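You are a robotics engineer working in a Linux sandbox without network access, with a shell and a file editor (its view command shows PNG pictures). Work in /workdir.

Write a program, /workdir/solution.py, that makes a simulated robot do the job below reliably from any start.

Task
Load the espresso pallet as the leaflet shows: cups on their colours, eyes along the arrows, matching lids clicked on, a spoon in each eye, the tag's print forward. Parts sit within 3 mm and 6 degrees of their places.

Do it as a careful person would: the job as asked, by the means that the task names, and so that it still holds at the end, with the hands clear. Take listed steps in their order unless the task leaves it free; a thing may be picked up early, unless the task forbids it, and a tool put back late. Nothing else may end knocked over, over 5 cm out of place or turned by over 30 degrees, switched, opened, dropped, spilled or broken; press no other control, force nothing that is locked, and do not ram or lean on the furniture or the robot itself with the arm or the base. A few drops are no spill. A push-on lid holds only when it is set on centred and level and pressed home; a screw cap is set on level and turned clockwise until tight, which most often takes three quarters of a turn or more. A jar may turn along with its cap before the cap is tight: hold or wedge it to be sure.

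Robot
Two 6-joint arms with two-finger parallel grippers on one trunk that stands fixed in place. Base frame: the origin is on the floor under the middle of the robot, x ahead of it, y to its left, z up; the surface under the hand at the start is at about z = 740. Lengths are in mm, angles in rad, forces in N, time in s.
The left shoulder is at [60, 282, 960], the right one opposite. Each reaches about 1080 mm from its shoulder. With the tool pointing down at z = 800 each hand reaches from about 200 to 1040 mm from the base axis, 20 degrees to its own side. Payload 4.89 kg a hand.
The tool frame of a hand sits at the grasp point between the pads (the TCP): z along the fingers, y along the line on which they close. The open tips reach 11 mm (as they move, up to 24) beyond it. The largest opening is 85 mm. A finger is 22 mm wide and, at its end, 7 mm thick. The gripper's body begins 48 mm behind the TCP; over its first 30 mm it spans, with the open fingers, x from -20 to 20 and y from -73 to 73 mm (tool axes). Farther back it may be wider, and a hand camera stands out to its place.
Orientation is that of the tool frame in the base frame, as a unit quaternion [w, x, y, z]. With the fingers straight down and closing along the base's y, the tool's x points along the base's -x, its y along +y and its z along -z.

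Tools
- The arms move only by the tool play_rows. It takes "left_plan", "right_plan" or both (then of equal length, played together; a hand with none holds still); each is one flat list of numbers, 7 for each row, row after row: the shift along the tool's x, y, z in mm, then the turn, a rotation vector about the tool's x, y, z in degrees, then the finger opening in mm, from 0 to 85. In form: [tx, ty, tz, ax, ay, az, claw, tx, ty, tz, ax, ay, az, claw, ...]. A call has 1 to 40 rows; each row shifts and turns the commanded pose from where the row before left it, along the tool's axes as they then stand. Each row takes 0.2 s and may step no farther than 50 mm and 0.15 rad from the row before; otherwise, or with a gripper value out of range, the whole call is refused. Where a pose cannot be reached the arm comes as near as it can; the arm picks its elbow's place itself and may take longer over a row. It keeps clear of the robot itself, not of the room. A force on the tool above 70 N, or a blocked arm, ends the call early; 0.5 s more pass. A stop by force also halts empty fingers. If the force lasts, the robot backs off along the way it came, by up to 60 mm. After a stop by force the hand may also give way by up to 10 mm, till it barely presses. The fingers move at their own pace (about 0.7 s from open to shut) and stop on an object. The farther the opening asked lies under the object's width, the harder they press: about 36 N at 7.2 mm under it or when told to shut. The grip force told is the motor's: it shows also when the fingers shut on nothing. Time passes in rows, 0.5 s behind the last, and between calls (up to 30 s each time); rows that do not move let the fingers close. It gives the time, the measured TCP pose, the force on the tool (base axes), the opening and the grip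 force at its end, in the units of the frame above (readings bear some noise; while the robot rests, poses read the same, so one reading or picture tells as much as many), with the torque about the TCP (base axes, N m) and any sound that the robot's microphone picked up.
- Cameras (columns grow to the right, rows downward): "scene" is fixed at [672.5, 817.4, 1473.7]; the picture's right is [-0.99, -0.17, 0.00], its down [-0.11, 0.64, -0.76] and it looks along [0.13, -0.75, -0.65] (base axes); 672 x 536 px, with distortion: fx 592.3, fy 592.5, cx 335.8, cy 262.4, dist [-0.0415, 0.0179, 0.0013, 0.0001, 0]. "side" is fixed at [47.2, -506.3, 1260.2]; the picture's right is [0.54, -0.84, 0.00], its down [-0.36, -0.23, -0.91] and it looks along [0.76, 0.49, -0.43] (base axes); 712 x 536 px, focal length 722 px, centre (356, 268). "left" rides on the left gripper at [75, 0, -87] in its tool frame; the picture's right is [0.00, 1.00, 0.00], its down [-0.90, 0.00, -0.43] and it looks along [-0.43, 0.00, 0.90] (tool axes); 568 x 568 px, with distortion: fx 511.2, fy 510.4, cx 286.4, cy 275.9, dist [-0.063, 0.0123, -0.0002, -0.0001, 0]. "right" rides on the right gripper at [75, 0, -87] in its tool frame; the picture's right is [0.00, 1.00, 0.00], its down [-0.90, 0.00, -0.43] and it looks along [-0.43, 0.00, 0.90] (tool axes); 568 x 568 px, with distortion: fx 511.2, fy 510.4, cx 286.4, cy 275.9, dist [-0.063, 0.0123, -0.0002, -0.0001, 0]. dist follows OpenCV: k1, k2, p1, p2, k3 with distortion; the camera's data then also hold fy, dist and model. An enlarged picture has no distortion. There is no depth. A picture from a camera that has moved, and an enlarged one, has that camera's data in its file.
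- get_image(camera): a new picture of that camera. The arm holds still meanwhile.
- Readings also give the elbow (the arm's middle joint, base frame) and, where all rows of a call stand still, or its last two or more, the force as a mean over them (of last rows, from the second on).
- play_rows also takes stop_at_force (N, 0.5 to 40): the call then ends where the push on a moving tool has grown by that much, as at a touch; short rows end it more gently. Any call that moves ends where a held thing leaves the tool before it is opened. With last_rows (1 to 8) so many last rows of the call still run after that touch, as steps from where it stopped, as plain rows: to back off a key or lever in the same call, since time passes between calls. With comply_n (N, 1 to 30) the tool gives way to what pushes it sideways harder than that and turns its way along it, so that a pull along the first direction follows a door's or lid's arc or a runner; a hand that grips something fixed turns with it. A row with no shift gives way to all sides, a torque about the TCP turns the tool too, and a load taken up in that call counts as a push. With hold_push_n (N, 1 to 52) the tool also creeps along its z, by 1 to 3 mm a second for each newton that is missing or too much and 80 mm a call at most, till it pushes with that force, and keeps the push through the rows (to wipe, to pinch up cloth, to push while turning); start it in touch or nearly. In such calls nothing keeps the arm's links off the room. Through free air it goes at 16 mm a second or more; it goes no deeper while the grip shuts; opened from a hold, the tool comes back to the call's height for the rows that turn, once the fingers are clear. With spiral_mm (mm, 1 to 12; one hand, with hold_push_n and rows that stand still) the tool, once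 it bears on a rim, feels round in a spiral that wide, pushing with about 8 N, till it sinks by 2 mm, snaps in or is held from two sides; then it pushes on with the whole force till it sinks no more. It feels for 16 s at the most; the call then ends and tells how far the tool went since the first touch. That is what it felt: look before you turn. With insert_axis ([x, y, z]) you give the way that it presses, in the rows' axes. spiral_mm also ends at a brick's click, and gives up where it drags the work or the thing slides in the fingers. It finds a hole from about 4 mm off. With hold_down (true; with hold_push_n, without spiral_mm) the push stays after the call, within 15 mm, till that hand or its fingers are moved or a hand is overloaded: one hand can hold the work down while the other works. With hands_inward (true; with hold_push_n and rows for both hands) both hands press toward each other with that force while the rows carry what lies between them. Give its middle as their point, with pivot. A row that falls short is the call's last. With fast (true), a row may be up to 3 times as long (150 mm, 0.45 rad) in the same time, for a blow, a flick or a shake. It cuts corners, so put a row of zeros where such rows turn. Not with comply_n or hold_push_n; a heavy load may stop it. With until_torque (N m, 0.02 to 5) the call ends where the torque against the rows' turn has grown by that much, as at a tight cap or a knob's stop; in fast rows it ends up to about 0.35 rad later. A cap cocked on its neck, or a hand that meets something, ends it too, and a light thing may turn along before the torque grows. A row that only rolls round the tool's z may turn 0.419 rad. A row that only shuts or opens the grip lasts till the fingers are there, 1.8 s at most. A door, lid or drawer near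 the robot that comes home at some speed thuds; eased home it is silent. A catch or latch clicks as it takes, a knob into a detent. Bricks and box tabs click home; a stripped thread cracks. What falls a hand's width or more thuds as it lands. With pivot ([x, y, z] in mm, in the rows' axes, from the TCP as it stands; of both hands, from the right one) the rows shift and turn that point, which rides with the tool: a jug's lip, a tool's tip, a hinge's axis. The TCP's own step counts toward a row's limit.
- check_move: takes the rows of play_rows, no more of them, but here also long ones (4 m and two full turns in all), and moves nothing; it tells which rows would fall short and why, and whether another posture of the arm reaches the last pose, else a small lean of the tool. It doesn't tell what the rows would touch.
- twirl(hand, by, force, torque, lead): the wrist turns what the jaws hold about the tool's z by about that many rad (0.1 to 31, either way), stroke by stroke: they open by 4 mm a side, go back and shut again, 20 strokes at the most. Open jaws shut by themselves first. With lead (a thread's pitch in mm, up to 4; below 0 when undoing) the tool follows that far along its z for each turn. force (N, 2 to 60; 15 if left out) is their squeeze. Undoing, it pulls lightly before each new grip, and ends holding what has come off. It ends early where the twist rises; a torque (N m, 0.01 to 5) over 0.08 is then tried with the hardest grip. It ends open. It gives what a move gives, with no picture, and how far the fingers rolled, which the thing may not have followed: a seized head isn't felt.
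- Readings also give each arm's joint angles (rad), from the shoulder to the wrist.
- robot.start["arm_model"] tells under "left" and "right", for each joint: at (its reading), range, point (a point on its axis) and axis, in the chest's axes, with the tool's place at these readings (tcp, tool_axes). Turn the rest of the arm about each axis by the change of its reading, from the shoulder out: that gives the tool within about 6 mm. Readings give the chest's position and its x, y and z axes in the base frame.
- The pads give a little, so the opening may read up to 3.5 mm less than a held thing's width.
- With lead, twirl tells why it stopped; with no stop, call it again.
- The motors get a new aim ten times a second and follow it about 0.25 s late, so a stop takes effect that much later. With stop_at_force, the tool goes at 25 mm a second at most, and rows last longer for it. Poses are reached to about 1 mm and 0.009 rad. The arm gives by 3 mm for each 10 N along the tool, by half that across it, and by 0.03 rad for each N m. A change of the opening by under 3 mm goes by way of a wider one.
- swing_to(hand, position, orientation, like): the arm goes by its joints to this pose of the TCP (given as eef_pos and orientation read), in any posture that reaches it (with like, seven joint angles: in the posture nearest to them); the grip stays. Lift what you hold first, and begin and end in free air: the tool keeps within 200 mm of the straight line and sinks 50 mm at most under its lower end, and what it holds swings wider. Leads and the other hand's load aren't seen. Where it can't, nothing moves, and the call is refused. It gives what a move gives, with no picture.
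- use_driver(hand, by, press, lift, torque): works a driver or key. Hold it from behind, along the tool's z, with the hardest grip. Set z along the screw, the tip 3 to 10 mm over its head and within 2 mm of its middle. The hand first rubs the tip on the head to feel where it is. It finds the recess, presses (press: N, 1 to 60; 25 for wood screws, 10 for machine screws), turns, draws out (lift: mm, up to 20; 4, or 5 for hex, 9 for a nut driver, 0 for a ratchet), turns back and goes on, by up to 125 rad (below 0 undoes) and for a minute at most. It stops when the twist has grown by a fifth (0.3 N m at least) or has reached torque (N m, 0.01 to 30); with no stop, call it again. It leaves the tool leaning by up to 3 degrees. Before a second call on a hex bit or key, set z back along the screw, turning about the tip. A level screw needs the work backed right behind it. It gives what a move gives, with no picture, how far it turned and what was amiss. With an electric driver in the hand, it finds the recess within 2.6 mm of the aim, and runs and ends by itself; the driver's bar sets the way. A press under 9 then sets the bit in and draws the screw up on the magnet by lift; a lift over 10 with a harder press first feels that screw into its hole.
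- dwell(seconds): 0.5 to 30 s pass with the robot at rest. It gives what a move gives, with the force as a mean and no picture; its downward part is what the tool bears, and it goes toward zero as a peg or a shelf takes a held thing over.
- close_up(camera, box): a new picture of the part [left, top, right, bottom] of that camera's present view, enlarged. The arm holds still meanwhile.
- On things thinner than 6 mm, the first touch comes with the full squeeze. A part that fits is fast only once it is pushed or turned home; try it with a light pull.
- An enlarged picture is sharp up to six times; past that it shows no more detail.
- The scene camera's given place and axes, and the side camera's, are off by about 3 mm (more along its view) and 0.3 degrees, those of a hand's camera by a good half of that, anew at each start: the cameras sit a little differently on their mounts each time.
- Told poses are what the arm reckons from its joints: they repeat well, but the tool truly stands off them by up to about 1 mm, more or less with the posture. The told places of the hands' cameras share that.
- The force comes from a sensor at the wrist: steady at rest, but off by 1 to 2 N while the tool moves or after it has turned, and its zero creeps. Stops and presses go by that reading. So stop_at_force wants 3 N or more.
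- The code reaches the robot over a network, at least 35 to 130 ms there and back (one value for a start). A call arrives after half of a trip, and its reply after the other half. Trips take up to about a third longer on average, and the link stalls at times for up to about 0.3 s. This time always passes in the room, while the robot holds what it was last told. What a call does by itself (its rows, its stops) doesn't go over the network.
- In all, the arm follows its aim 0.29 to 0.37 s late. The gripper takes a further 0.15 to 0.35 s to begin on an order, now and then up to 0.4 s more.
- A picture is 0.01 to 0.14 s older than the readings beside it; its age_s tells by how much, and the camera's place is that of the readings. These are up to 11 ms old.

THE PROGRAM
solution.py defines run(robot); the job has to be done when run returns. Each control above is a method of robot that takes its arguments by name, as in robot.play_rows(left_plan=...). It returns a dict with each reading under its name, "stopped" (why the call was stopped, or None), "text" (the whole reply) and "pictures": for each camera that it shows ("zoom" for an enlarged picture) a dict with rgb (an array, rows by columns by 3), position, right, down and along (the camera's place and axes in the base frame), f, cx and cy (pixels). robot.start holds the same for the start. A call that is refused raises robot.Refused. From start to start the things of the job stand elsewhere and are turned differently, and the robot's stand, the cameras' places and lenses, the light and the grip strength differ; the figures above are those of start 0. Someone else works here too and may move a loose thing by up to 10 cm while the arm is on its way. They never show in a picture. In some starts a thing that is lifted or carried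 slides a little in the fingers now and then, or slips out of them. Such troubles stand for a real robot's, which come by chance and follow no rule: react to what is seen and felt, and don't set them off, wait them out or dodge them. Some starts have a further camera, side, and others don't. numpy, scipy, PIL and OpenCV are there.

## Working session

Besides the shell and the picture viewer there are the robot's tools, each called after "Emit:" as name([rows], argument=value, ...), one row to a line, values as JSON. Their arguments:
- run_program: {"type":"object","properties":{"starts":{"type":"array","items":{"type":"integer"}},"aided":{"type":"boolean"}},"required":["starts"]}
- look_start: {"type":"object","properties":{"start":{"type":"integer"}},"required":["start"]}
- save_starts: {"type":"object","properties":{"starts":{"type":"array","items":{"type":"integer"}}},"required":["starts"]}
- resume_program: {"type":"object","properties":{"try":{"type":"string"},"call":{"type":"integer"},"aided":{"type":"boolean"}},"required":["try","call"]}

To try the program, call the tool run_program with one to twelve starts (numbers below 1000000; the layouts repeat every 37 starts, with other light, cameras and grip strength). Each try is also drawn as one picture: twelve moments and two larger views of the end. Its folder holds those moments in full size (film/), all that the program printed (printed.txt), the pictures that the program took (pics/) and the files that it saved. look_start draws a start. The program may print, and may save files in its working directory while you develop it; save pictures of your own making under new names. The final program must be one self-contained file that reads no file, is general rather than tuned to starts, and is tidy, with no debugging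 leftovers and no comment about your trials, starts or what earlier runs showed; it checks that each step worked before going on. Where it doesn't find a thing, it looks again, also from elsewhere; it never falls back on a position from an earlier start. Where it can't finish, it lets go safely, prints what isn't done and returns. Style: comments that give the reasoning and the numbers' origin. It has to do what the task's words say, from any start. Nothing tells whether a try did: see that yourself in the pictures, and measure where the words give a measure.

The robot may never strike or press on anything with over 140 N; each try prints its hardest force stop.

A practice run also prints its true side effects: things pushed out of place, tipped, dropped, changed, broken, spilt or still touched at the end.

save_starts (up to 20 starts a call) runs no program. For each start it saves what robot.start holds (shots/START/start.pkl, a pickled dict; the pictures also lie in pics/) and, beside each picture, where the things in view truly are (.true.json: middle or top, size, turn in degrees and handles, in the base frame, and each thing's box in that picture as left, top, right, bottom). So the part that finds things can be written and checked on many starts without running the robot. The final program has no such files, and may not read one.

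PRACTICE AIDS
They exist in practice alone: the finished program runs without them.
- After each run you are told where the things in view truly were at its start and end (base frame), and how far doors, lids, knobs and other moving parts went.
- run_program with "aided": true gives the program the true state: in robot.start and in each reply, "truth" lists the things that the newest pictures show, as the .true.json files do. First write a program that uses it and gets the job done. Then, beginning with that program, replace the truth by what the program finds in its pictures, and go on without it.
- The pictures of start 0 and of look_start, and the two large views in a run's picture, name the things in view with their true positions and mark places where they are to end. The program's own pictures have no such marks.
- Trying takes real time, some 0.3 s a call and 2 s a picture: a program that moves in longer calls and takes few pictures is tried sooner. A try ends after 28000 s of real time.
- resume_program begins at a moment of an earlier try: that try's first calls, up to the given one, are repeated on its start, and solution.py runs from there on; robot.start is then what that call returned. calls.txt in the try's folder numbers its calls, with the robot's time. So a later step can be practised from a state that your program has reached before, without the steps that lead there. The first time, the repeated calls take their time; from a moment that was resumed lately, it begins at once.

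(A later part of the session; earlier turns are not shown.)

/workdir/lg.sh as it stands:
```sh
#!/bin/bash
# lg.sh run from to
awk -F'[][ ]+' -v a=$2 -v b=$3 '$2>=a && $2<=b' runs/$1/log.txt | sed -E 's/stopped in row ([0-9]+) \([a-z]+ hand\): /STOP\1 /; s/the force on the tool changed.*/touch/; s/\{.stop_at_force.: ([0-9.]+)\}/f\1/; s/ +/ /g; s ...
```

```bash
cd /workdir && cat dev/p2_vision.py
```

```text
# ---------------------------------------------------------------- pictures

def tint(rgb, colour):
    """How strongly pixels bear this colour: their saturation, faded out at other hues."""
    hsv = cv2.cvtColor(np.ascontiguousarray(rgb, np.float32), cv2.COLOR_RGB2HSV)
    off = np.abs((hsv[..., 0] - HUES[colour] + 180) % 360 - 180)
    # Red, orange and yellow lie only 20 degrees apart; blue and green have room.
    width = 30 if colour in ("blue", "green") else 13
    gate = np.clip((width - off) / (0.4 * width), 0, 1)
    return hsv[..., 1] * gate * hsv[..., 2] / (hsv[..., 2] + 0.04)


class View:
    """A picture without distortion and its camera; mount corrects a hand camera's told place."""

    def __init__(self, picture, opening=None, mount=None):
        self.f, self.centre = picture["f"], np.array([picture["cx"], picture["cy"]])
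        image = np.asarray(picture["rgb"], np.float32) / 255
        self.size = np.array(image.shape[1::-1])
        if "dist" in picture:
            lens = np.array([[self.f, 0, self.centre[0]],
                             [0, picture.get("fy", self.f), self.centre[1]], [0, 0, 1]])
            ideal = lens.copy()
            ideal[1, 1] = self.f
            maps = cv2.initUndistortRectifyMap(lens, np.array(picture["dist"], float), None,
                                               ideal, image.shape[1::-1], cv2.CV_32FC1)
            image = cv2.remap(image, *maps, cv2.INTER_CUBIC, borderMode=cv2.BORDER_REPLICATE)
        self.image = cv2.GaussianBlur(np.clip(image, 0, 1), (0, 0), 0.8)
        axes = np.stack([picture[name] for name in ("right", "down", "along")], 1)
        self.told = pose(picture["position"], Rotation.from_matrix(axes).as_matrix())
        self.camera = self.told if mount is None else self.told @ mount
        self.eye = self.camera[:3, 3]
        self.tool = self.told @ inv(CAMERA)
        self.fingers = [] if opening is None else [
            solid.at(self.tool) for solid in finger_solids(opening)]
        self.tints = {}

    def local(self, points):
        return (np.asarray(points, float) - self.eye) @ self.camera[:3, :3]

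    def project(self, points):
        p = self.local(points)
        return self.f * p[..., :2] / np.maximum(p[..., 2:], 1) + self.centre

    def on_level(self, pixels, z):
        """The points at this height that these pixels show."""
        xy = (np.asarray(pixels, float) - self.centre) / self.f
        ray = np.concatenate([xy, np.ones_like(xy[..., :1])], -1) @ self.camera[:3, :3].T
        return self.eye + ray * ((z - self.eye[2]) / np.minimum(ray[..., 2:], -1e-3))

    def scale(self, point):
        """Pixels to the millimetre at a point."""
        return self.f / max(self.local(point)[2], 1)

    def shows(self, points, others=(), border=3, skin=0.35):
        points = np.atleast_2d(points)
        pixels = self.project(points)
        seen = ((pixels > border) & (pixels < self.size - border)).all(1)
        for solid in self.fingers:
            seen &= ~solid.hides(points, self.eye, -0.8)
        for solid in others:
            seen &= ~solid.hides(points, self.eye, skin)
        return seen

    def sample(self, pixels):
        pixels = np.ascontiguousarray(pixels, np.float32)
        return cv2.remap(self.image, pixels, None, cv2.INTER_LINEAR,
                         borderMode=cv2.BORDER_REPLICATE)

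    def colours(self, points):
        return self.sample(self.project(points)[None])[0]

    def tint(self, colour):
        if colour not in self.tints:
            self.tints[colour] = tint(self.image, colour)
        return self.tints[colour]

    def cover(self, solids):
        """The mask of what these solids cover."""
        mask = np.zeros(self.image.shape[:2], np.uint8)
        for solid in solids:
            paint(mask, self.project(solid.corners()), 1)
        return mask


def paint(canvas, pixels, value):
    """Fill the hull of these pixels."""
    points = np.round(np.clip(pixels, -3000, 3000) * 16).astype(np.int32)
    cv2.fillConvexPoly(canvas, cv2.convexHull(points), value, shift=4)


# ---------------------------------------------------------------- outlines

# An outline is a list of (points, tangents, outward directions, contrast) in a part's frame.
# The contrast says what lies on the inner side: a colour, "dark", "bright" or "any".

def line_edge(a, b, outward, contrast, spacing=2.5):
    a, b = np.array(a, float), np.array(b, float)
    count = max(2, int(length(b - a) / spacing))
    points = a + ((np.arange(count) + 0.7) / (count + 0.4))[:, None] * (b - a)
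    return points, np.tile(unit(b - a), (count, 1)), np.tile(outward, (count, 1)), contrast


def trimmed(edge, keep):
    return *(values[keep] for values in edge[:3]), edge[3]


def polygon_edges(corners, contrast, spacing=2.5):
    corners = np.array(corners, float)
    return [line_edge(a, b, unit((a + b) / 2 - corners.mean(0)), contrast, spacing)
            for a, b in zip(corners, np.roll(corners, 1, 0))]


def rectangle_edges(half_x, half_y, centre):
    corners = np.multiply([(1, 1, 0), (1, -1, 0), (-1, -1, 0), (-1, 1, 0)], (half_x, half_y, 0))
    return polygon_edges(corners + centre, "any", 1.5)


def circle_edge(radius, z, radial, axial, contrast, keep=slice(None), count=48, centre=(0, 0, 0)):
    out = circle(1, 0, count)
    return trimmed((circle(radius, z, count) + centre, np.cross(Z, out),
                    radial * out + axial * Z, contrast), keep)


def box_edges(box, eye, contrast, spacing=2.5, creases=True):
    """A box's edges against the background and, with creases, those between its faces."""
    eye, ends, edges = apply(box.back, eye), (box.low, box.high), []
    for along in range(3):
        i, j = (along + 1) % 3, (along + 2) % 3
        for si, sj in ((0, 0), (0, 1), (1, 0), (1, 1)):
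            a, outward = box.low.copy(), np.zeros(3)
            a[i], a[j], outward[i], outward[j] = ends[si][i], ends[sj][j], 2 * si - 1, 2 * sj - 1
            facing = ((eye - a) * outward > 0).sum()
            if facing == 1 or (facing == 2 and creases):
                b = a.copy()
                b[along] = box.high[along]
                edges.append(line_edge(*apply(box.frame, [a, b]), box.frame[:3, :3] @ outward,
                                       contrast if facing == 1 else "any", spacing))
    return edges


def wall_facing(body, eye, count=48):
    """Where round a cone its wall faces the eye."""
    slope = (body.radii[1] - body.radii[0]) / (body.high[2] - body.low[2])
    normals = circle(1, -slope, count)
    return ((eye - circle(body.radii[0], body.low[2], count)) * normals).sum(1) > 0


def cone_edges(body, eye, colour, spans):
    """A cone's contour: the arcs of both ends, and its two flanks over these heights."""
    wall = wall_facing(body, eye)
    low, high = body.low[2], body.high[2]
    edges = [circle_edge(body.radii[0], low, 1, -1, colour, wall != (eye[2] < low)),
             circle_edge(body.radii[1], high, 1, 1, colour, wall != (eye[2] > high))]
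    share = body.radius(eye[2]) / max(np.hypot(eye[0], eye[1]), 1e-6)
    if abs(share) < 1:
        for side in (-1, 1):
            a = np.arctan2(eye[1], eye[0]) + side * np.arccos(share)
            out = np.array([np.cos(a), np.sin(a), 0])
            edges += [line_edge(*(out * body.radius(z) + z * Z for z in span), out, colour, 3.5)
                      for span in spans]
    return edges


def cup_outline(colour):
    def outline(eye):
        wall = wall_facing(CUP_BODY, eye)
        edges = cone_edges(CUP_BODY, eye, colour, [(1, BAND[0] - 2), (BAND[1] + 2, 61)])
        for z, way in zip(BAND, (1, -1)):
            # The band stands 0.9 mm proud, so that corner shows which is the farther from the eye.
            proud = 0.9 if (eye[2] - z) * way > 0 else 0.1
            edges.append(circle_edge(CUP_BODY.radius(z) + proud, z, 0.13 * way, way, colour, wall))
        if eye[2] > CUP_HEIGHT + 10:
            edges.append(circle_edge(CUP_RIM - CUP_WALL, CUP_HEIGHT, -1, 0, colour))
        return edges
    return outline


def eye_outline(eye):
    edges = box_edges(EYE, eye, "any", 2) + box_edges(EYE_NECK, eye, "any", 2)
    # Drop the seam between neck and block, and the neck's root in the band.
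    edges = [trimmed(edge, (np.abs(edge[0][:, 1]) > 6) | (edge[0][:, 0] > 33)) for edge in edges]
    if eye[2] > EYE_TOP + 10:
        edges += rectangle_edges(2.7, 4.6, (EYE_SLOT, 0, EYE_TOP))
    return edges


def lid_outline(colour):
    def outline(eye):
        edges = cone_edges(LID_BODY, eye, colour, [(1, LID_SKIRT - 1)])
        if eye[2] > LID_DOT:
            edges.append(circle_edge(2.2, LID_DOT, -1, 0, colour, count=16))
        return edges
    return outline


def lid_creases(eye):
    """The steps in a lid's top. Walls are darker than flats, since the light comes from above."""
    slope = (circle(1, 0) @ eye - 25) / max(eye[2], 1) * (eye[2] > LID_DOT)
    return [circle_edge(radius, z, 1, 0, contrast, side * slope > 0.15)
            for side, radius, z, contrast in (
                (1, LID_RADIUS, LID_SKIRT, "bright"), (1, 26.1, 11.9, "dark"),
                (1, 25.35, 14.6, "bright"), (-1, 23.55, 14.55, "dark"), (-1, 22.85, 13.4, "bright"))]


def spoon_outline(eye):
    """The handle's edges, and the contour of the bowl: half an ellipsoid, cut off at its root."""
    rim = circle(1, 0, 32)[:, (0, 2, 1)] * (9.3, 0, 15)
    bowl = np.vstack([rim * size + (0, y, 55) for size, y in (
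        (1, 2.5), (1, 1.4), (0.85, -0.3), (0.6, -1.6), (0.3, -2.3))])
    bowl[:, 2] = np.maximum(bowl[:, 2], 44.5)
    way = unit(bowl.mean(0) - eye)
    across = np.linalg.svd(way[None])[2][1:]
    flat = (bowl - eye) @ across.T / ((bowl - eye) @ way)[:, None]
    ring = bowl[cv2.convexHull(np.float32(1000 * flat), returnPoints=False)[:, 0]]
    middles = (ring + np.roll(ring, 1, 0)) / 2
    contour = middles, unit(ring - middles), unit(middles - bowl.mean(0)), "any"
    # Seen along the spoon, the bowl hides the handle's last third.
    shown = 30 if way[2] < -0.6 else 43
    return [trimmed(contour, middles[:, 2] > 44.6)] + [
        trimmed(edge, edge[0][:, 2] < shown)
        for edge in box_edges(SPOON_HANDLE, eye, "any", 1.5, creases=False)]


def holder_outline(eye):
    return box_edges(SPOON_HOLDER, eye, "any", 1.5) + rectangle_edges(4.55, 2.8, (0, 0, SPOON_HANG))


def tag_outline(eye):
    """The black face that the eye sees. The narrow faces catch the light and count as outside."""
    corners = grid([1.5 * np.sign(eye[0])], [-25.15, 25.15], [0.7, 36])
    return polygon_edges(corners[[0, 1, 3, 2]], "dark", 2)


def pallet_outline(eye):
    edges = box_edges(SLOT, eye, "green", 2.5, creases=False)
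    for colour, (x, y) in RINGS.items():
        side = np.sign(y)
        edges += polygon_edges([(x - 13, y + 31 * side, 0.3), (x + 13, y + 31 * side, 0.3),
                                (x, y + 52 * side, 0.3)], colour, 4)
        wall = wall_facing(RING, eye - (x, y, 0), 32)
        edges += [circle_edge(RING_RADII[0], 0, 1, -1, "green", wall, 32, (x, y, 0)),
                  circle_edge(RING_RADII[1], RING_HEIGHT, 1, 1, "green", ~wall, 32, (x, y, 0))]
    return edges


def leaflet_outline(eye):
    corners = [(0, -210, 0), (0, 210, 0), (0, 210, 297), (0, -210, 297)]
    return polygon_edges(apply(LEAFLET_LEAN, corners), "bright", 15)


def tips_outline(eye):
    """The corners of the open fingertips."""
    tip, w, edges = tip_depth(85), 85 / 2, []
    for s in (-1, 1):
        edges += [line_edge((10, s * (w + 1.2), tip - 1.5), (10, s * (w + 6.5), tip - 1.5),
                            (1, 0, 1), "dark", 0.5),
                  line_edge((6, s * (w + 0.7), tip), (-6, s * (w + 0.7), tip),
                            (0, -s, 1), "dark", 1),
                  line_edge((11, s * (w + 7.3), tip - 4), (11, s * (w + 7.3), tip - 13),
                            (1, s, 0), "dark", 1)]
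    return edges


def part_outline(part, frame):
    if part.kind == "tag" and abs(frame[2, 0]) > 0.75:
        # A face that is turned up mirrors the light, and may be no darker than the board.
        return lambda eye: box_edges(TAG, eye, "any", 2, creases=False)
    return {"cup": cup_outline(part.colour), "lid": lid_outline(part.colour),
            "spoon": spoon_outline, "tag": tag_outline}[part.kind]


# ---------------------------------------------------------------- fitting outlines

def visible_edges(view, outline, frame, own, others):
    """The outline's points that the view shows, with tangents, outward ways and contrasts."""
    eye = apply(inv(frame), view.eye)
    edges = outline(eye)
    points, tangents, outward = (np.vstack([edge[k] for edge in edges]) for k in range(3))
    contrasts = np.concatenate([[edge[3]] * len(edge[0]) for edge in edges])
    seen = view.shows(apply(frame, points), others)
    for solid in own:
        seen &= ~solid.hides(points, eye)
    return points[seen], tangents[seen], outward[seen], contrasts[seen]


def match_edges(view, frame, edges, reach):
    """Search across each edge point, reach pixels either way: normals, offsets and strengths."""
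    points, tangents, outward, contrasts = edges
    pixels = view.project(apply(frame, points))
    along = unit(view.project(apply(frame, points + 0.2 * tangents)) - pixels)
    normals = along[:, ::-1] * (1, -1)
    out = view.project(apply(frame, points + 0.2 * outward)) - pixels
    normals *= np.where((normals * out).sum(1) < 0, -1, 1)[:, None]
    half = int(np.ceil(reach)) + 2
    line = pixels[:, None] + np.arange(-half, half + 1)[:, None] * normals[:, None]
    rgb = sum(view.sample(line + k * along[:, None]) for k in (-1.5, 0, 1.5)) / 3
    # Square roots even out light and shade.
    root = np.sqrt(rgb + 0.01)
    step = root[:, :-2] - root[:, 2:]
    strength = length(step)
    for contrast in set(contrasts) - {"any"}:
        k = contrasts == contrast
        if contrast in HUES:
            share = tint(rgb[k], contrast)
            drop = np.maximum(share[:, :-2] - share[:, 2:], 0)
            strength[k] = np.sqrt(strength[k] * drop) * 0.5
        else:
            strength[k] = np.maximum(step[k].sum(-1) * (0.58 if contrast == "bright" else -0.58), 0)
    offsets = np.arange(2 - half, half - 1)
    left, middle, right = strength[:, :-2], strength[:, 1:-1], strength[:, 2:]
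    peaks = np.minimum(middle, 0.15) * (middle >= left) * (middle >= right)
    best = np.argmax(peaks / (1 + 2 * (offsets / reach) ** 2), 1)
    rows = np.arange(len(best))
    # Grain alone gives steps of about 0.015.
    weights = np.clip((peaks[rows, best] - 0.018) / 0.025, 0, 1)
    # Roots and tints pull a blurred edge to its darker side, so the plain values place it.
    plain = length(rgb[:, :-2] - rgb[:, 2:])
    best = np.clip(best + np.argmax([plain[rows, best + k] for k in range(3)], 0) - 1,
                   0, len(offsets) - 1)
    a, b, c = (plain[rows, best + k] for k in range(3))
    fine = np.clip(0.5 * (a - c) / np.minimum(a - 2 * b + c, -1e-6), -0.6, 0.6)
    return normals, offsets[best] + fine, weights


def fit(view, outline, start, doubt, reach, middle=(0, 0, 0), own=(), others=(), axes=None,
        detail=None):
    """Move a pose till its outline lies on the picture's edges, first searching reach mm.

    doubt holds how far the pose may be off, in mm along and degrees about the axes (the base's,
    if none are given); zero locks a motion. detail is a further outline whose edges lie too close
    together for any but the last rounds. Gives the pose, the share of the outline's points that
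    were found, and how many were in view.
    """
    axes = np.eye(3) if axes is None else axes[:3, :3]
    doubt = np.maximum(np.array(doubt, float), 1e-3) * np.repeat([1, np.pi / 180], 3)
    frame, total = start, np.zeros(6)
    first = np.clip(reach * view.scale(apply(start, middle)), 2.5, 60)
    for round_, reach in enumerate([*np.geomspace(first, 2.5, 7), 2.5, 2.5]):
        edges = visible_edges(view, outline, frame, own, others)
        count = len(edges[0])
        if count < 4:
            return start, 0.0, 0
        if detail and round_ > 5:
            more = visible_edges(view, detail, frame, (), others)
            edges = [np.concatenate(pair) for pair in zip(edges, more)]
        normals, offsets, strengths = match_edges(view, frame, edges, reach)
        centre, points = apply(frame, middle), apply(frame, edges[0])
        p = view.local(points)
        pull = np.column_stack([normals, -(normals * p[:, :2]).sum(1) / p[:, 2]])
        pull = (view.f / p[:, 2:] * pull) @ view.camera[:3, :3].T
        slopes = np.hstack([pull @ axes, np.cross(points - centre, pull) @ axes])
        step, spread = np.zeros(6), max(reach / 4, 0.8)
        for loose in (3, 1.5, 1, 1):
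            weights = strengths / (1 + ((offsets - slopes @ step) / (loose * spread)) ** 2) ** 2
            weighted = slopes.T * weights / spread ** 2
            step = np.linalg.solve(weighted @ slopes + np.diag(doubt ** -2),
                                   weighted @ offsets - total / doubt ** 2)
        total += step
        spin = Rotation.from_rotvec(axes @ step[3:]).as_matrix()
        frame = pose(centre + axes @ step[:3], spin) @ pose(-centre) @ frame
    return frame, float(np.mean((strengths * (np.abs(offsets) < 1.8))[:count])), count


def support(view, outline, frame, own=(), others=(), reach=2.5):
    """Share and number of the outline's visible points that lie on edges just as it stands."""
    edges = visible_edges(view, outline, frame, own, others)
    if len(edges[0]) < 4:
        return 0.0, 0
    _, offsets, strengths = match_edges(view, frame, edges, reach)
    return float(np.mean(strengths * (np.abs(offsets) < 0.75 * reach))), len(offsets)
```

```bash
cd /workdir && cat dev/p4_finding.py; cat t_p.py; ./lg.sh 024_start125 0 40 | grep -v '^\[[ 0-9.]*\] [lr] ' | head -50
```

```text
# ---------------------------------------------------------------- finding things

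def camera_mount(picture):
    """How well a hand camera's picture shows the open fingertips, and how it sits by that."""
    view = View(picture)
    # Rounded corners put the outline this far from the tips as a true camera sees them.
    bias = shift(-0.9, 0.1, 0.3)
    # A camera may be 5 mm off its told place; from that far, a fit catches on the pads' edges.
    starts = [view.told @ pose(step) @ inv(CAMERA) @ bias
              for step in grid([0], [0, -3, 3], [0, -5, 5])]
    found, share, _ = max((fit(view, tips_outline, start, [5, 5, 5, 0, 0, 0], 5)
                           for start in starts), key=lambda result: result[1])
    return share, inv(CAMERA) @ bias @ inv(found) @ view.told


def marked(view, colour):
    """1 where a pixel bears the colour, 0 where not. Warm light tints the table up to 0.2."""
    return np.clip((view.tint(colour) - 0.22) / 0.2, 0, 1)


def find_pallet(view):
    """Look for the four green rings and the slot in a plan of the table, then fit the outline."""
    step, xs, ys = 2, np.arange(450, 1200, 2), np.arange(-450, 450, 2)
    points = grid(xs, ys, [PLATE_HEIGHT + RING_HEIGHT / 2])
    pixels = view.project(points).reshape(len(xs), len(ys), 2).astype(np.float32)
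    plan = cv2.remap(marked(view, "green"), pixels, None, cv2.INTER_LINEAR)
    span = np.arange(-120, 121, step)
    best = 0.35, None
    for yaw in range(-30, 31, 3):
        p = apply(turn(Z, -yaw), grid(span, span, [5]))
        green = SLOT.distance(p) < 0
        for centre in RINGS.values():
            green |= np.abs(length(p[:, :2] - centre) - RING_RADII[1] + 2) < 4
        # All of the pattern green scores 1; green beside it, as of a cloth, counts against.
        pattern = green / green.sum() - 2 * ~green / (~green).sum()
        scores = cv2.matchTemplate(plan, np.float32(pattern).reshape(len(span), -1), cv2.TM_CCORR)
        i, j = np.unravel_index(scores.argmax(), scores.shape)
        if scores[i, j] > best[0]:
            best = scores[i, j], shift(xs[i] + 120, ys[j] + 120, PLATE_HEIGHT) @ turn(Z, yaw)
    if best[1] is None:
        return None
    found, share, count = fit(view, pallet_outline, best[1], [6, 6, 0, 0, 0, 3], 7, own=PALLET)
    return found if share > 0.5 and count > 100 else None


def find_leaflet(view, bench):
    """Try places for the stand behind the board and fit the white sheet's outline from there."""
    def brightness_step(frame):
        points, _, outward, _ = visible_edges(view, leaflet_outline, frame, (), ())
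        inner, outer = (view.colours(apply(frame, points + d * outward)).min(1) for d in (-8, 8))
        return np.minimum(np.log((inner + 0.02) / (outer + 0.02)), 0.4).sum()

    places = [bench.pallet @ shift(x, y, TABLE_TOP) @ turn(Z, yaw) for x in range(140, 330, 12)
              for y in range(-120, 121, 12) for yaw in range(-16, 17, 4)]
    fits = [fit(view, leaflet_outline, place, [15, 15, 0, 0, 0, 4], 16)
            for place in sorted(places, key=brightness_step)[-3:]]
    found, share, _ = max(fits, key=lambda result: result[1] * result[2])
    return found if share > 0.45 else None


def grown(mask, pixels):
    size = 2 * int(round(pixels)) + 1
    return cv2.dilate(mask, cv2.getStructuringElement(cv2.MORPH_ELLIPSE, (size, size)))


def silhouette(view, kind, frame, corner, size):
    """Where in a window a cup or lid shows its colour, and where there should be none of it."""
    def filled(*points):
        canvas = np.zeros(size, np.uint8)
        paint(canvas, view.project(apply(frame, np.vstack(points))) - corner, 1)
        return canvas

    body = either = filled(SHAPES[kind][0].corners())
    weights = body
    if kind == "cup":
        low, high = (circle(CUP_BODY.radius(z), z, 24) for z in BAND)
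        foot, rim = circle(CUP_FOOT, 0, 24), circle(CUP_RIM, CUP_HEIGHT, 24)
        eye = apply(inv(frame), view.eye) - CUP_HEIGHT * Z
        if eye[2] > 0:
            # The inside is grey. Seen from within 40 degrees of the axis the glossy wall pales
            # as well, and little but the thin rim keeps its colour.
            inside = filled(circle(CUP_RIM - CUP_WALL, CUP_HEIGHT, 24))
            either = (body & ~filled(low, rim) | filled(high, rim)) & ~inside
            weights = np.maximum(either * np.clip((angle(eye, Z) - 22) / 18, 0, 1),
                                 filled(rim) & ~inside)
        else:
            weights = either = body & ~filled(foot, high) | filled(foot, low)
    # Blur spreads colour by a pixel or two, and the pose is only a guess.
    scale = view.scale(frame[:3, 3])
    blank = grown(body, 2 + 7 * scale) & ~grown(either, 1.5 + 1.2 * scale)
    return weights.astype(np.float32), blank.astype(np.float32)


def window(image, centre, half):
    move = np.float32([[1, 0, half - centre[0]], [0, 1, half - centre[1]]])
    return cv2.warpAffine(image, move, (2 * half + 1,) * 2)


def best_spot(view, scores, frame, middle):
    """The best of the scores for shifts in the picture, and the pose moved on its level by that."""
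    row, column = np.unravel_index(scores.argmax(), scores.shape)
    pixel = view.project(middle) + (column, row) - len(scores) // 2
    return scores[row, column], pose(view.on_level(pixel, middle[2]) - middle) @ frame


def best_overlap(view, part, frame, hidden, play):
    """How well the colour's pixels fill a pose's silhouette, and the pose moved to the best spot.

    The silhouette may move by play pixels. A full match scores 1; colour beside it counts against.
    """
    middle = apply(frame, MIDDLES[part.kind])
    half = int(min(50 * view.scale(middle), 250))
    centre = np.round(view.project(middle))
    colour, blank = silhouette(view, part.kind, frame, centre - half, (2 * half + 1,) * 2)
    seen = window(1 - hidden, centre, half + play)
    found = window(marked(view, part.colour), centre, half + play) * seen
    scores = ((cv2.matchTemplate(grown(found, view.scale(middle)), colour, cv2.TM_CCORR)
               - 2 * cv2.matchTemplate(found, blank, cv2.TM_CCORR))
              / (0.7 * cv2.matchTemplate(seen, colour, cv2.TM_CCORR) + 0.3 * colour.sum() + 1))
    return best_spot(view, scores, frame, middle)


# A cup stands, lies on its wall (which slopes by 7 degrees) or leans on its eye.
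ATTITUDES = {"cup": [[np.eye(4)]] + [[turn(Z, yaw) @ turn(Y, lean) @ turn(Z, roll)
                                      for yaw in ALL_ROUND] for lean, roll in ((83, 180), (57, 0))],
             "lid": [[np.eye(4)]]}


def refit(view, part, frame, doubt, reach, others=(), axes=None):
    """Fit a part's outline: its pose, and the share of the outline that was found."""
    own = SHAPES[part.kind][:None if part.eye_seen else 1]
    # The lid's creases are about 1 mm apart and blur into one below 2 pixels to the millimetre.
    detail = lid_creases if part.kind == "lid" and view.scale(frame[:3, 3]) > 2 else None
    found, share, count = fit(view, part_outline(part, frame), frame, doubt, reach,
                              MIDDLES[part.kind], own, others, axes, detail)
    if part.kind in ("cup", "lid"):
        # The outline is round, so any turn about the part's own axis is no more than drift.
        found = pose(found[:3, 3], aligned(frame, found[:3, 2])[:3, :3])
    return found, share * min(count / (25 if part.kind == "spoon" else 40), 1)


def settle(view, bench, part, frame, others):
    """Fit a cup or lid that rests on the bench, so that what lies below gives its height."""
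    middle = MIDDLES[part.kind]
    frame, _ = refit(view, part, frame, [8, 8, 4, 8, 8, 8], 6, others)
    way = unit(apply(frame, middle) - view.eye)
    leaning = frame
    for _ in range(2):
        leaning, share = refit(view, part, bench.set_down(part.kind, leaning, way),
                               [4, 4, 0.5, 4, 4, 4], 2, others)
    leaning = bench.set_down(part.kind, leaning, way)
    if tilt(leaning) > 20:
        return leaning, share
    level = bench.set_down(part.kind, aligned(frame, Z, middle), way)
    level, level_share = refit(view, part, level, [4, 4, 0, 0, 0, 0], 3, others)
    # A slight lean needs an edge to lean on; elsewhere only a clearly better fit speaks for it.
    foot = apply(leaning, circle(SHAPES[part.kind][0].radii[0] + 2, 0, 16))
    handicap = -0.03 if np.ptp(bench.level(foot)) > 0 else 0.12
    if tilt(leaning) > 4 and share > level_share + handicap:
        return leaning, share
    return level, level_share


def sureness(view, part, frame, share, others):
    """From 0 to 1: how well both the outline and the colour bear out a pose."""
    hidden = view.cover(view.fingers + [solid for solid in others if length(
        solid.centre - view.eye) < length(apply(frame, MIDDLES[part.kind]) - view.eye)])
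    return share * max(best_overlap(view, part, frame, hidden.astype(np.float32), 1)[0], 0)


def explain(view, bench, part, point, play):
    """The pose near a point that best explains the colour there, and how sure it is."""
    others = bench.fittings + bench.loose_solids(part)
    hidden = view.cover(view.fingers).astype(np.float32)
    way, best = unit(point - view.eye), (0.0, None)
    for family in ATTITUDES[part.kind]:
        frames = [bench.set_down(part.kind, pose(point) @ attitude @ inv(pose(MIDDLES[part.kind])),
                                 way) for attitude in family]
        score, frame = max((best_overlap(view, part, frame, hidden, play) for frame in frames),
                           key=lambda match: match[0])
        if score > 0.35:
            frame = bench.set_down(part.kind, frame, way)
            frame, share = settle(view, bench, part, frame, others)
            best = max(best, (sureness(view, part, frame, share, others), frame),
                       key=lambda find: find[0])
    return best


def spot(view, bench, colour):
    """Search a picture for this colour's cup and lid: a list of (sureness, part, pose)."""
    seen = (marked(view, colour) * (1 - view.cover(view.fingers)) > 0.5).astype(np.uint8)
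    level = bench.pallet[2, 3]
    # Growing the patches joins a cup's two halves across its 8 mm band.
    count, labels = cv2.connectedComponents(
        grown(seen, min(5 * view.scale(view.on_level(view.centre, level)), 25)))
    finds = []
    for label in range(1, count):
        pixels = np.argwhere((labels == label) & (seen > 0))[:, ::-1]
        point = view.on_level(pixels.mean(0), level)
        scale = view.scale(point)
        extent = np.ptp(pixels, axis=0).max()
        # An arrow, 26 mm long, is too small for a part; and the leaflet only shows parts.
        if (extent < 32 * scale or bench.floors[0].distance(point) > 80
                or any(solid.hides(point[None], view.eye)[0] for solid in bench.stand())):
            continue
        play = int(max(extent / 2, 30 * scale))
        rivals = [(part, *explain(view, bench, part, point, play))
                  for part in (bench.cups[colour], bench.lids[colour])]
        part, sure, frame = max(rivals, key=lambda rival: rival[1])
        if sure > 0:
            # Half a lid may pass for a cup, and a place that proved empty gives way to others.
            whole = view.shows(apply(frame, MIDDLES[part.kind]), border=20 * scale)[0]
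            refuted = part.missed is not None and length(frame[:3, 3] - part.missed) < 20
            finds.append((sure * (1 if whole and not refuted else 0.7), part, frame))
    return finds


def turn_to_eye(view, frame, others, yaws=range(0, 360, 3)):
    """Turn a cup about its axis till its eye lies on the picture's edges; tell if it was seen.

    Missing edges count against a turn, so an eye that shows nowhere is taken to be hidden.
    """
    own, reach = SHAPES["cup"], max(1.6 * view.scale(frame[:3, 3]), 2.5)
    evidence = []
    for yaw in yaws:
        share, count = support(view, eye_outline, frame @ turn(Z, yaw), own, others, reach)
        evidence.append((share - 0.42) * count)
    frame = frame @ turn(Z, yaws[int(np.argmax(evidence))])
    found, share, count = fit(view, eye_outline, frame, [0.2, 0.2, 0.4, 0, 0, 4], 1.5,
                              own=own, others=others, axes=frame)
    return frame @ turn(Z, heading(inv(frame) @ found)), share > 0.6 and count >= 12


def fit_lidded(view, cup, lid, others):
    """The pose of a cup in its ring with its lid on, and whether its eye was seen.

    The lid hides most of the cup, so the lid gives the place and the eye the turn.
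    """
    frame, share = refit(view, lid, cup.frame @ shift(0, 0, LID_SEAT), [2, 2, 1, 0, 0, 0], 4, others)
    if share < 0.4:
        return cup.frame, False
    return turn_to_eye(view, frame @ shift(0, 0, -LID_SEAT), others + lid.solids(frame),
                       np.arange(-15, 15.1, 1.5))


def fit_pallet(view, bench, others):
    """The pallet as this view has it. Errors of arm and camera cancel in one view."""
    found, share, count = fit(view, pallet_outline, bench.pallet, [2, 2, 0, 0, 0, 0.15], 3,
                              own=PALLET, others=others)
    return found if share > 0.4 and count >= 25 else bench.pallet


def see_eye(view, bench, colour, more=()):
    """The pose of a lidded cup, refined so as to suit its eye rather than its lid."""
    cup, lid = bench.cups[colour], bench.lids[colour]
    others = bench.obstacles(cup, lid) + list(more)
    frame, seen = fit_lidded(view, cup, lid, others)
    found, _, _ = fit(view, eye_outline, frame, [0.4, 0.4, 0, 0, 0, 1], 0.8,
                      own=SHAPES["cup"], others=others + lid.solids())
    return found if seen else frame, seen


def in_slot(view, bench, spoon, frame, more=()):
    """A spoon's pose moved to where this view has the holder or the eye that goes with it."""
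    place = min((bench.pallet @ place for place in SPOON_PLACES),
                key=lambda place: length((place - frame)[:3, 3]))
    if length((place - frame)[:3, 3]) < 10:
        slot, share, _ = fit(view, holder_outline, place, [1.5, 1.5, 0.5, 0, 0, 0.3], 2,
                             others=bench.loose_solids() + list(more))
        slot = slot if share > 0.5 else place
    else:
        place, = bench.goals(spoon)
        slot = see_eye(view, bench, spoon.colour, more)[0] @ SPOON_SEAT
    return slot @ turn(Z, heading(inv(place) @ frame))


def see_tag(view, bench):
    """Fit the standing tag. The pallet's slot is so wide that it may tip by 8 degrees in it."""
    tag, others = bench.tag, bench.obstacles(bench.tag)
    if bench.misfit(tag)[0] > 10:
        return refit(view, tag, tag.frame, [1.5, 1.5, 0.5, 1, 1, 2], 3, others)
    # It tips about the slot's half height.
    pivot, slot = 5 * Z, fit_pallet(view, bench, bench.loose_solids()) @ SLOT_PLACE
    fits = [fit(view, tag_outline, slot @ pose(pivot) @ turn(Y, lean) @ pose(-pivot),
                [0.6, 1.2, 0.3, 0.5, 2, 1.5], 2, pivot, others=others) for lean in (0, -8, 8)]
    return max(fits, key=lambda result: result[1])[:2]


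# ---------------------------------------------------------------- finding what has fallen

# A spoon lies on a face or, tipped 7 degrees by its bowl, on its edge. The tag lies or stands.
FALLEN = {"spoon": [turn(X, 88), turn(X, 83) @ turn(Z, 90)], "tag": [turn(Y, 90), np.eye(4)]}


def strange_edges(view, bench, part):
    """The directions of all edges that the known bench doesn't explain, as doubled angles.

    Doubling makes light on dark and dark on light the same: steel shows as either.
    """
    root = np.sqrt(view.image + 0.01)
    slope = (cv2.Sobel(root, -1, 1, 0) + 1j * cv2.Sobel(root, -1, 0, 1)) / 4
    field = (slope ** 2).sum(-1)
    field /= np.abs(field) + 0.03 ** 2
    known = view.cover(view.fingers + bench.fittings + bench.stand() + bench.loose_solids(part))
    for floor in bench.floors:
        for points, *_ in box_edges(floor, view.eye, "any", 10):
            ahead = points[view.local(points)[:, 2] > 50]
            cv2.polylines(known, [np.int32(view.project(ahead))], False, 1)
    scale = view.scale(view.on_level(view.centre, bench.pallet[2, 3]))
    field *= 1 - grown(known, 2 * scale)
    return cv2.GaussianBlur(np.float32(np.dstack([field.real, field.imag])), (0, 0), 0.6 * scale)


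def best_edges(view, field, part, frame, play):
    """As best_overlap, for a part without a colour: how well its outline lies along the edges.

    An edge that runs on past the part's ends is a shadow's or the table's, and counts against.
    """
    middle = apply(frame, MIDDLES[part.kind])
    half, centre = int(105 * view.scale(middle)), np.round(view.project(middle))
    edges = part_outline(part, frame)(apply(inv(frame), view.eye))
    points, tangents = (np.vstack([edge[k] for edge in edges]) for k in range(2))
    pattern = np.zeros((2 * half + 1, 2 * half + 1, 2), np.float32)
    for step, weight in ((0, 1), (-62, -0.5), (62, -0.5)):
        placed = frame @ pose(step * (Z if part.kind == "spoon" else Y))
        pixels = view.project(apply(placed, points))
        along = unit(view.project(apply(placed, points + 0.2 * tangents)) - pixels) @ (1, 1j)
        doubled = -weight * along ** 2 / len(along)
        columns, rows = np.clip(np.round(pixels - centre + half).astype(int), 0, 2 * half).T
        np.add.at(pattern, (rows, columns), np.column_stack([doubled.real, doubled.imag]))
    scores = cv2.matchTemplate(window(field, centre, half + int(play * view.scale(middle))),
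                               pattern, cv2.TM_CCORR)
    return best_spot(view, scores, frame, middle)


def spot_fallen(view, bench, part, points):
    """Search 50 mm round each point for a spoon or the tag: how sure the best find is, its pose."""
    field, middle = strange_edges(view, bench, part), MIDDLES[part.kind]
    others, best = bench.obstacles(part), (0.0, None)
    for point in points:
        for attitude in FALLEN[part.kind]:
            height = bench.level(point) - apply(attitude, skin(part.kind) - middle)[:, 2].min()
            frames = [shift(*point[:2], height) @ turn(Z, yaw) @ attitude @ inv(pose(middle))
                      for yaw in range(0, 360 if part.kind == "spoon" else 180, 6)]
            score, frame = max((best_edges(view, field, part, frame, 50) for frame in frames),
                               key=lambda match: match[0])
            if score > 0.15:
                frame, share = refit(view, part, frame, [4, 4, 8, 10, 10, 6], 3, others)
                sure = share * best_edges(view, field, part, frame, 1)[0]
                best = max(best, (sure, frame), key=lambda find: find[0])
    return best


def refind_fallen(view, bench, part):
    """Fit a fallen part anew. The last picture left its distance and its slope open."""
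    field, others = strange_edges(view, bench, part), bench.obstacles(part)
    sight = aligned(np.eye(4), part.middle() - part.seen_from)
    finds = []
    for farther in (0, -8, 8, -18, 18):
        for roll in (0, 90, 270) if part.kind == "spoon" else (0,):
            start = pose(farther * sight[:3, 2]) @ part.frame @ turn(Z, roll)
            frame, share = refit(view, part, start, [1, 1, 6, 10, 10, 2], 5, others, sight)
            # Nothing lies under the table's top or the board's; the plate stands on feet.
            if all(floor.distance(apply(frame, MIDDLES[part.kind])) > -3 for floor in bench.floors[:2]):
                finds.append((share * best_edges(view, field, part, frame, 1)[0], frame))
    return max(finds, key=lambda find: find[0], default=(0.0, None))


def read_tag(view, frame):
    """A fallen tag's pose with its faces and its top told apart by the print.

    The upper line is the longer one. A tag that shows its blank back has fallen forward.
    """
    if apply(inv(frame), view.eye)[0] > 0:
        frame = frame @ turn(Z, 180)
    points = grid([-1.5], np.arange(-21, 21.1, 0.5), np.arange(4, 32.1, 0.5))
    grey = view.colours(apply(frame, points)).min(1)
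    ink = grey > 1.25 * np.median(grey) + 0.05
    ends = ink & (np.abs(points[:, 1]) > 13)
    if ends.mean() > 0.012 and 0.04 < ink.mean() < 0.35:
        upright = points[ends, 2].mean() > points[ink, 2].mean()
    else:
        frame = frame @ turn(Z, 180)
        upright = frame[2, 2] > frame[0, 2] / 2
    return frame if upright else frame @ shift(0, 0, TAG.high[2]) @ turn(X, 180)


def see_offered(view, part, tool, grip):
    """Fit a part in the other hand, which could hardly see how it slopes or which way it faces."""
    fingers = [solid.at(tool) for solid in finger_solids(grip.width)]
    tips = tool @ shift(0, 0, tip_depth(grip.width))
    starts = [tips @ turn(Y, slope) @ inv(tips) @ tool @ inv(grip.tool) @ turn(Z, flip)
              for slope in (0, -7, 7) for flip in ((0, 180) if part.kind == "spoon" else (0,))]
    return max((refit(view, part, start, [1.5, 1.5, 3, 2, 5, 1], 4, fingers, tool) for start in starts),
               key=lambda find: find[1])


def best_side(bench, part, first_eye):
    """From which side, in degrees round it, a second look shows the most of a fallen part."""
    points, middle = apply(part.frame, skin(part.kind)), part.middle()
    way = middle - SHOULDER * (1, np.sign(middle[1]), 1)

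    def worth(aside):
        eye = middle + apply(turn(Z, np.degrees(np.arctan2(way[1], way[0])) + aside), (-110, 0, 190))
        hidden = np.any([solid.hides(points, eye) for solid in bench.obstacles(part)], 0)
        return min(angle(eye - middle, first_eye - middle), 25) / 25 - 2 * hidden.mean() - abs(aside) / 500

    return max((0, 40, -40, 80, -80), key=worth)
from t_lib import *
import time
def truth(s):
    th={}
    for c in ['scene','right','left','side']:
        try: j=json.load(open(f'shots/{s}/pics/000_{c}.true.json'))
        except: continue
        for t in j['things']: th[(t['name'],tuple(t['centre']))]=t
    return list(th.values())
def bench_of(s,rng):
    th=truth(s); tag=[t for t in th if t['name']=='batch tag'][0]
    b=Bench(shift(tag['centre'][0]+115,tag['centre'][1]-220,768))
    b.leaflet=b.pallet@shift(205,0,-28)
    cs=list(RINGS); rng.shuffle(cs)
    for c,t in zip(cs,[t for t in th if t['name']=='espresso cup']):
        if t['tilt']<20: f=pose(t['centre'])@turn(Z,t['yaw'])@shift(-9,0,-31)
        elif t['tilt']<70: f=pose(t['centre'])@turn(Z,t['yaw'])@turn(Y,57)@shift(-9,0,-31)
        else: f=pose(t['centre'])@turn(Z,rng.uniform(0,360))@turn(Y,83)@turn(Z,rng.choice([-68,68]))@shift(-9,0,-31)
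        b.cups[c].frame=b.set_down('cup',f)
    rng.shuffle(cs)
    for c,t in zip(cs,[t for t in th if t['name']=='espresso lid']):
        f=pose(t['centre']); r=np.array(t['centre'])-b.pallet[:3,3]
        if t['tilt']:
            o=np.array([np.sign(r[0]+15)*(abs(r[0]+15)>140),np.sign(r[1])*(abs(r[1])>335),0.])
            if not o.any(): o=np.array([np.sign(r[0]),0,0.])
            f=f@turn(np.cross(Z,o),t['tilt'])
        b.lids[c].frame=b.set_down('lid',f@shift(0,0,-7))
    return b
if __name__=='__main__':
  rng=np.random.default_rng(int(sys.argv[1]))
  for s in range(37):
    b=bench_of(s,rng); t0=time.time(); out=[]
    order=[b.cups['blue'],b.cups['orange'],b.lids['blue'],b.lids['orange'],b.cups['red'],b.cups['yellow'],b.lids['red'],b.lids['yellow']]+b.spoons+[b.tag]
    for p in order:
        p.eye_seen=True; goals=b.goals(p); o=''
        rel=[raised(g,17) for g in goals] if p.kind=='spoon' else goals
        for k in range(5):
            m=plan_move(b,p,p.frame)
            if m is None: o+='FAIL'; break
            hand,grip,end,final=m
            o+=f"{hand[0]}{int(round(180-tilt(end@grip.tool)))}"
            load=as_balls(apply(inv(grip.tool),skin(p.kind)))
            w=route(SIDES[hand],raised(p.frame@grip.tool,HOVER),raised(end@grip.tool,HOVER),grip.width,load,b.obstacles(p)+b.floors,812)
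            if w is None: o+='NOROUTE'
            p.frame=end
            if final: break
        p.frame=goals[0]; out.append(o)
    print(s,b.pallet[:2,3],' '.join(out),round(time.time()-t0,1))
[0 0.0] camera_mount 0.95 [-0.4 2.1 0.9] cpu 0.1
[0 0.0] camera_mount 0.82 [1.3 -0.7 0.4] cpu 0.1
[0 0.0] mounts [array([-0.4, 2.1, 0.9]), array([1.3, -0.7, 0.4])]
[7 13.4] pallet [815.9 116. 768. ] h-0.0 T0.0 leaflet [1023.9 119.2 740. ] h0.4 T0.0
[14 32.3] camera_mount 0.94 [1.4 -0.9 0.1] cpu 0.1
[14 32.3] searched; missing []
[14 32.3] LOAD blue cup
[17 42.3] track blue cup True [615.3 242.7 740. ] h84.2 T0.0 eye share 0.88 | err [1.2 0.6 0. ] yaw 0.2 trueT 0 misfit 
[17 42.3] PLAN blue cup left final [871.9 160.9 768. ] h90.0 T0.0 lean 0/0 cost 0
[19 46.4] track blue cup True [614.9 242.4 740. ] h84.0 T0.0 eye share 0.92 | err [0.8 0.4 0. ] yaw 0.0 trueT 0 misfit 
[21 50.8] lowered: off [0.9 0.2 -0.2] lag before [-1.1 -1.1 0.3]
[25 58.0] hold blue cup moved [0.6 0.1 -1.1] [-0.1 0.5 -1.2] share 0.85 | err [0.8 1.5 1.5] yaw 0.2 trueT 0
[25 58.0] goal blue cup shift [-0.2 -0.2 0. ] turn 0.0 
[27 61.8] lowered: off [0.9 -0.1 0.8] lag before [-1.2 -0.7 -0.5]
[31 66.3] track blue cup True [872.6 160.2 768. ] h90.1 T0.0 eye share 0.91 | err [0.5 0.2 0. ] yaw 0.1 trueT 0 misfit [1. 0.2]
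[31 66.3] INSPECT blue cup [1.2 0.2] ok
[31 66.3] LOAD orange cup
[33 71.7] track orange cup True [982.2 374.9 760.4] h75.3 T84.2 eye share 0.95 | err [0.4 1.4 1.3] yaw 0.3 trueT 83 misfit 
[33 71.7] PRINT orange cup: no grip leads to its place; trying again
[33 71.7] PRINT orange cup: no grip leads to its place; trying again
[33 71.7] PRINT orange cup: no grip leads to its place; trying again
[33 71.7] PRINT orange cup: no grip leads to its place; trying again
[33 71.7] PRINT orange cup: no grip leads to its place; trying again
[33 71.7] PRINT orange cup: no grip leads to its place; trying again
[33 71.7] PRINT orange cup: no grip leads to its place; trying again
[33 71.7] PRINT orange cup: no grip leads to its place; trying again
[33 71.7] PRINT orange cup: no grip leads to its place; trying again
[33 71.7] PRINT orange cup: no grip leads to its place; trying again
[33 71.7] PRINT orange cup: no grip leads to its place; trying again
[33 71.7] PRINT orange cup: no grip leads to its place; trying again
[33 71.7] PRINT orange cup: no grip leads to its place; trying again
[33 71.7] PRINT orange cup: no grip leads to its place; trying again
[33 71.7] PRINT orange cup: no grip leads to its place; trying again
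[33 71.7] PRINT orange cup: no grip leads to its place; trying again
[33 71.7] PRINT FAILED the orange cup can't be brought to its place
[35 84.4] LOAD blue lid
[35 84.4] PLAN blue lid left final [873.1 160.8 822. ] h45.1 T0.0 lean 8/8 cost 0
[37 92.2] track blue lid True [651.6 -265.1 740. ] h-0.0 T0.0 share 1.00 | err [1.6 -0.1 0. ] yaw -150.0 trueT 0 misfit 
[39 96.2] lowered: off [0. -0.5 0.4] lag before [-0.2 -1.3 0.6]
```

```bash
cd /workdir && cat t_lib.py t_v.py t_sub.py t_ev.py; ls runs/024_start125 runs/024_start125/pics | head -40
```

```text
import glob,pickle,json,os,sys
src=''.join(open(f).read() for f in sorted(glob.glob('/workdir/dev/p[0-9]_*.py')))
open('/workdir/built.py','w').write(src)
from built import *
np.set_printoptions(precision=2,suppress=True,linewidth=160)
def loadd(run,name,mount=None):
    d=pickle.load(open(f'/workdir/runs/{run}/{name}.pkl','rb')); return View(list(d['pictures'].values())[0],d.get('w',85),mount),d
def draw(view,outline,frame,own=(),others=(),im=None,z=1):
    if im is None: im=cv2.resize((view.image**.8*255).astype(np.uint8),None,fx=z,fy=z,interpolation=cv2.INTER_CUBIC)
    e=visible_edges(view,outline,frame,own,others)
    if len(e[0]):
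        n,o,s=match_edges(view,frame,e,2.5)
        for p,oo,ss in zip(view.project(apply(frame,e[0])),o,s):
            cv2.circle(im,tuple(((p+.5)*z*16-8).astype(int)),int(16*1.3),(0,255,0) if ss>.5 and abs(oo)<1.8 else (255,0,255),-1,cv2.LINE_AA,4)
    return im
def sheet(ims,cols,size,out='/workdir/v/a.png'):
    ims=[cv2.resize(i,(size,size),interpolation=cv2.INTER_AREA) for i in ims]
    while len(ims)%cols: ims.append(ims[0]*0)
    cv2.imwrite(out,np.vstack([np.hstack(ims[i:i+cols]) for i in range(0,len(ims),cols)])[...,::-1])
RUNS=[os.path.basename(r) for r in sorted(glob.glob('/workdir/runs/007_*'))]
from t_lib import *
from PIL import Image
def views(run):
    vs=pickle.load(open(f'/workdir/runs/{run}/views.pkl','rb'))
    fs=sorted([p for p in glob.glob(f'/workdir/runs/{run}/pics/*.png') if not os.path.basename(p).startswith('000')],key=lambda p:int(os.path.basename(p).split('_')[0]))
    for v,f in zip(vs,fs[-len(vs):] if len(fs)>=len(vs) else fs): v['file']=f
    return {v['call']:v for v in vs}
def picture(f):
    j=json.load(open(f[:-4]+'.json'))
    j['rgb']=np.array(Image.open(f).convert('RGB'))
    return j
def getview(V,call):
    v=V[call]
    return View(picture(v['file']),v['opening'],v['mount']),v
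def benchof(v):
    b=Bench(v['bench']['pallet']); b.leaflet=v['bench']['leaflet']
    for p in b.parts: vars(p).update(v['bench']['parts'][str(p)])
    return b
def crop(view,im,p,r,z):
    c=view.project(p)*z; h=int(r*view.scale(p)*z)
    M=np.float32([[1,0,h-c[0]],[0,1,h-c[1]]]); return cv2.warpAffine(im,M,(2*h,2*h))
def hiders(view,v,*without):
    if not v['bench']: return []
    b=benchof(v); others=[s for p in b.parts if str(p) not in without for s in p.solids()]
    if v['held']:
        k=v['held'][0].split()[-1]; others+=[s.at(view.tool@inv(v['held'][1][0])) for s in SHAPES[k]]
    return others
def sub(path, pairs):
    s=open(path).read()
    for a,b in pairs:
        if isinstance(a,tuple):
            i=s.index(a[0]); j=s.index(a[1],i) if a[1] else len(s); s=s[:i]+b+s[j:]
        else:
            assert a in s,a; s=s.replace(a,b)
    open(path,'w').write(s)
import sys,pickle,glob,numpy as np,os
for r in sorted(glob.glob(f'runs/{sys.argv[1]}*')):
    vs=pickle.load(open(r+'/views.pkl','rb'))
    tag=[t for v in vs for t in v['truth'] if t['name']=='batch tag'][0]
    P=np.array(tag['centre'][:2])+(115,-220); P=np.round(P)
    last={}
    for v in vs:
        for t in v['truth']:
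            c=np.array(t['centre'])-(*P,0)
            for col,(x,y) in dict(b=(56,1),o=(56,-1),r=(-34,1),y=(-34,-1)).items():
                for n,k,w,z in (('espresso cup','C',54,799),('espresso lid','L',45,829),('tasting spoon','S',83.2,809)):
                    e=c-(x,y*w,z)
                    if t['name']==n and np.linalg.norm(e)<10: last[k+col]=(np.linalg.norm(e),(t['yaw']-90*y+180)%360-180 if k!='L' else 0,t['tilt'])
            e=c-(-95,0,786)
            if t['name']=='batch tag' and np.linalg.norm(e)<10: last['T']=(np.linalg.norm(e),t['yaw']+90,t['tilt'])
    print(os.path.basename(r)[4:],len(last),' '.join(f"{k}{v[0]:.1f}"+(f"/{v[1]:.0f}" if k[0]!='L' else '')+(f"t{v[2]:.0f}" if v[2]>2 else '') for k,v in sorted(last.items())))
runs/024_start125:
calls.txt
film
film.png
log.txt
pics
printed.txt
solution.py
states.pkl
views.pkl

runs/024_start125/pics:
000_left.json
000_left.png
000_right.json
000_right.png
000_scene.json
000_scene.png
000_side.json
000_side.png
004_left.json
004_left.png
006_left.json
006_left.png
009_left.json
009_left.png
011_left.json
011_left.png
014_left.json
014_left.png
018_right.json
018_right.png
022_left.json
022_left.png
025_left.json
025_left.png
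032_left.json
032_left.png
040_left.json
040_left.png
```

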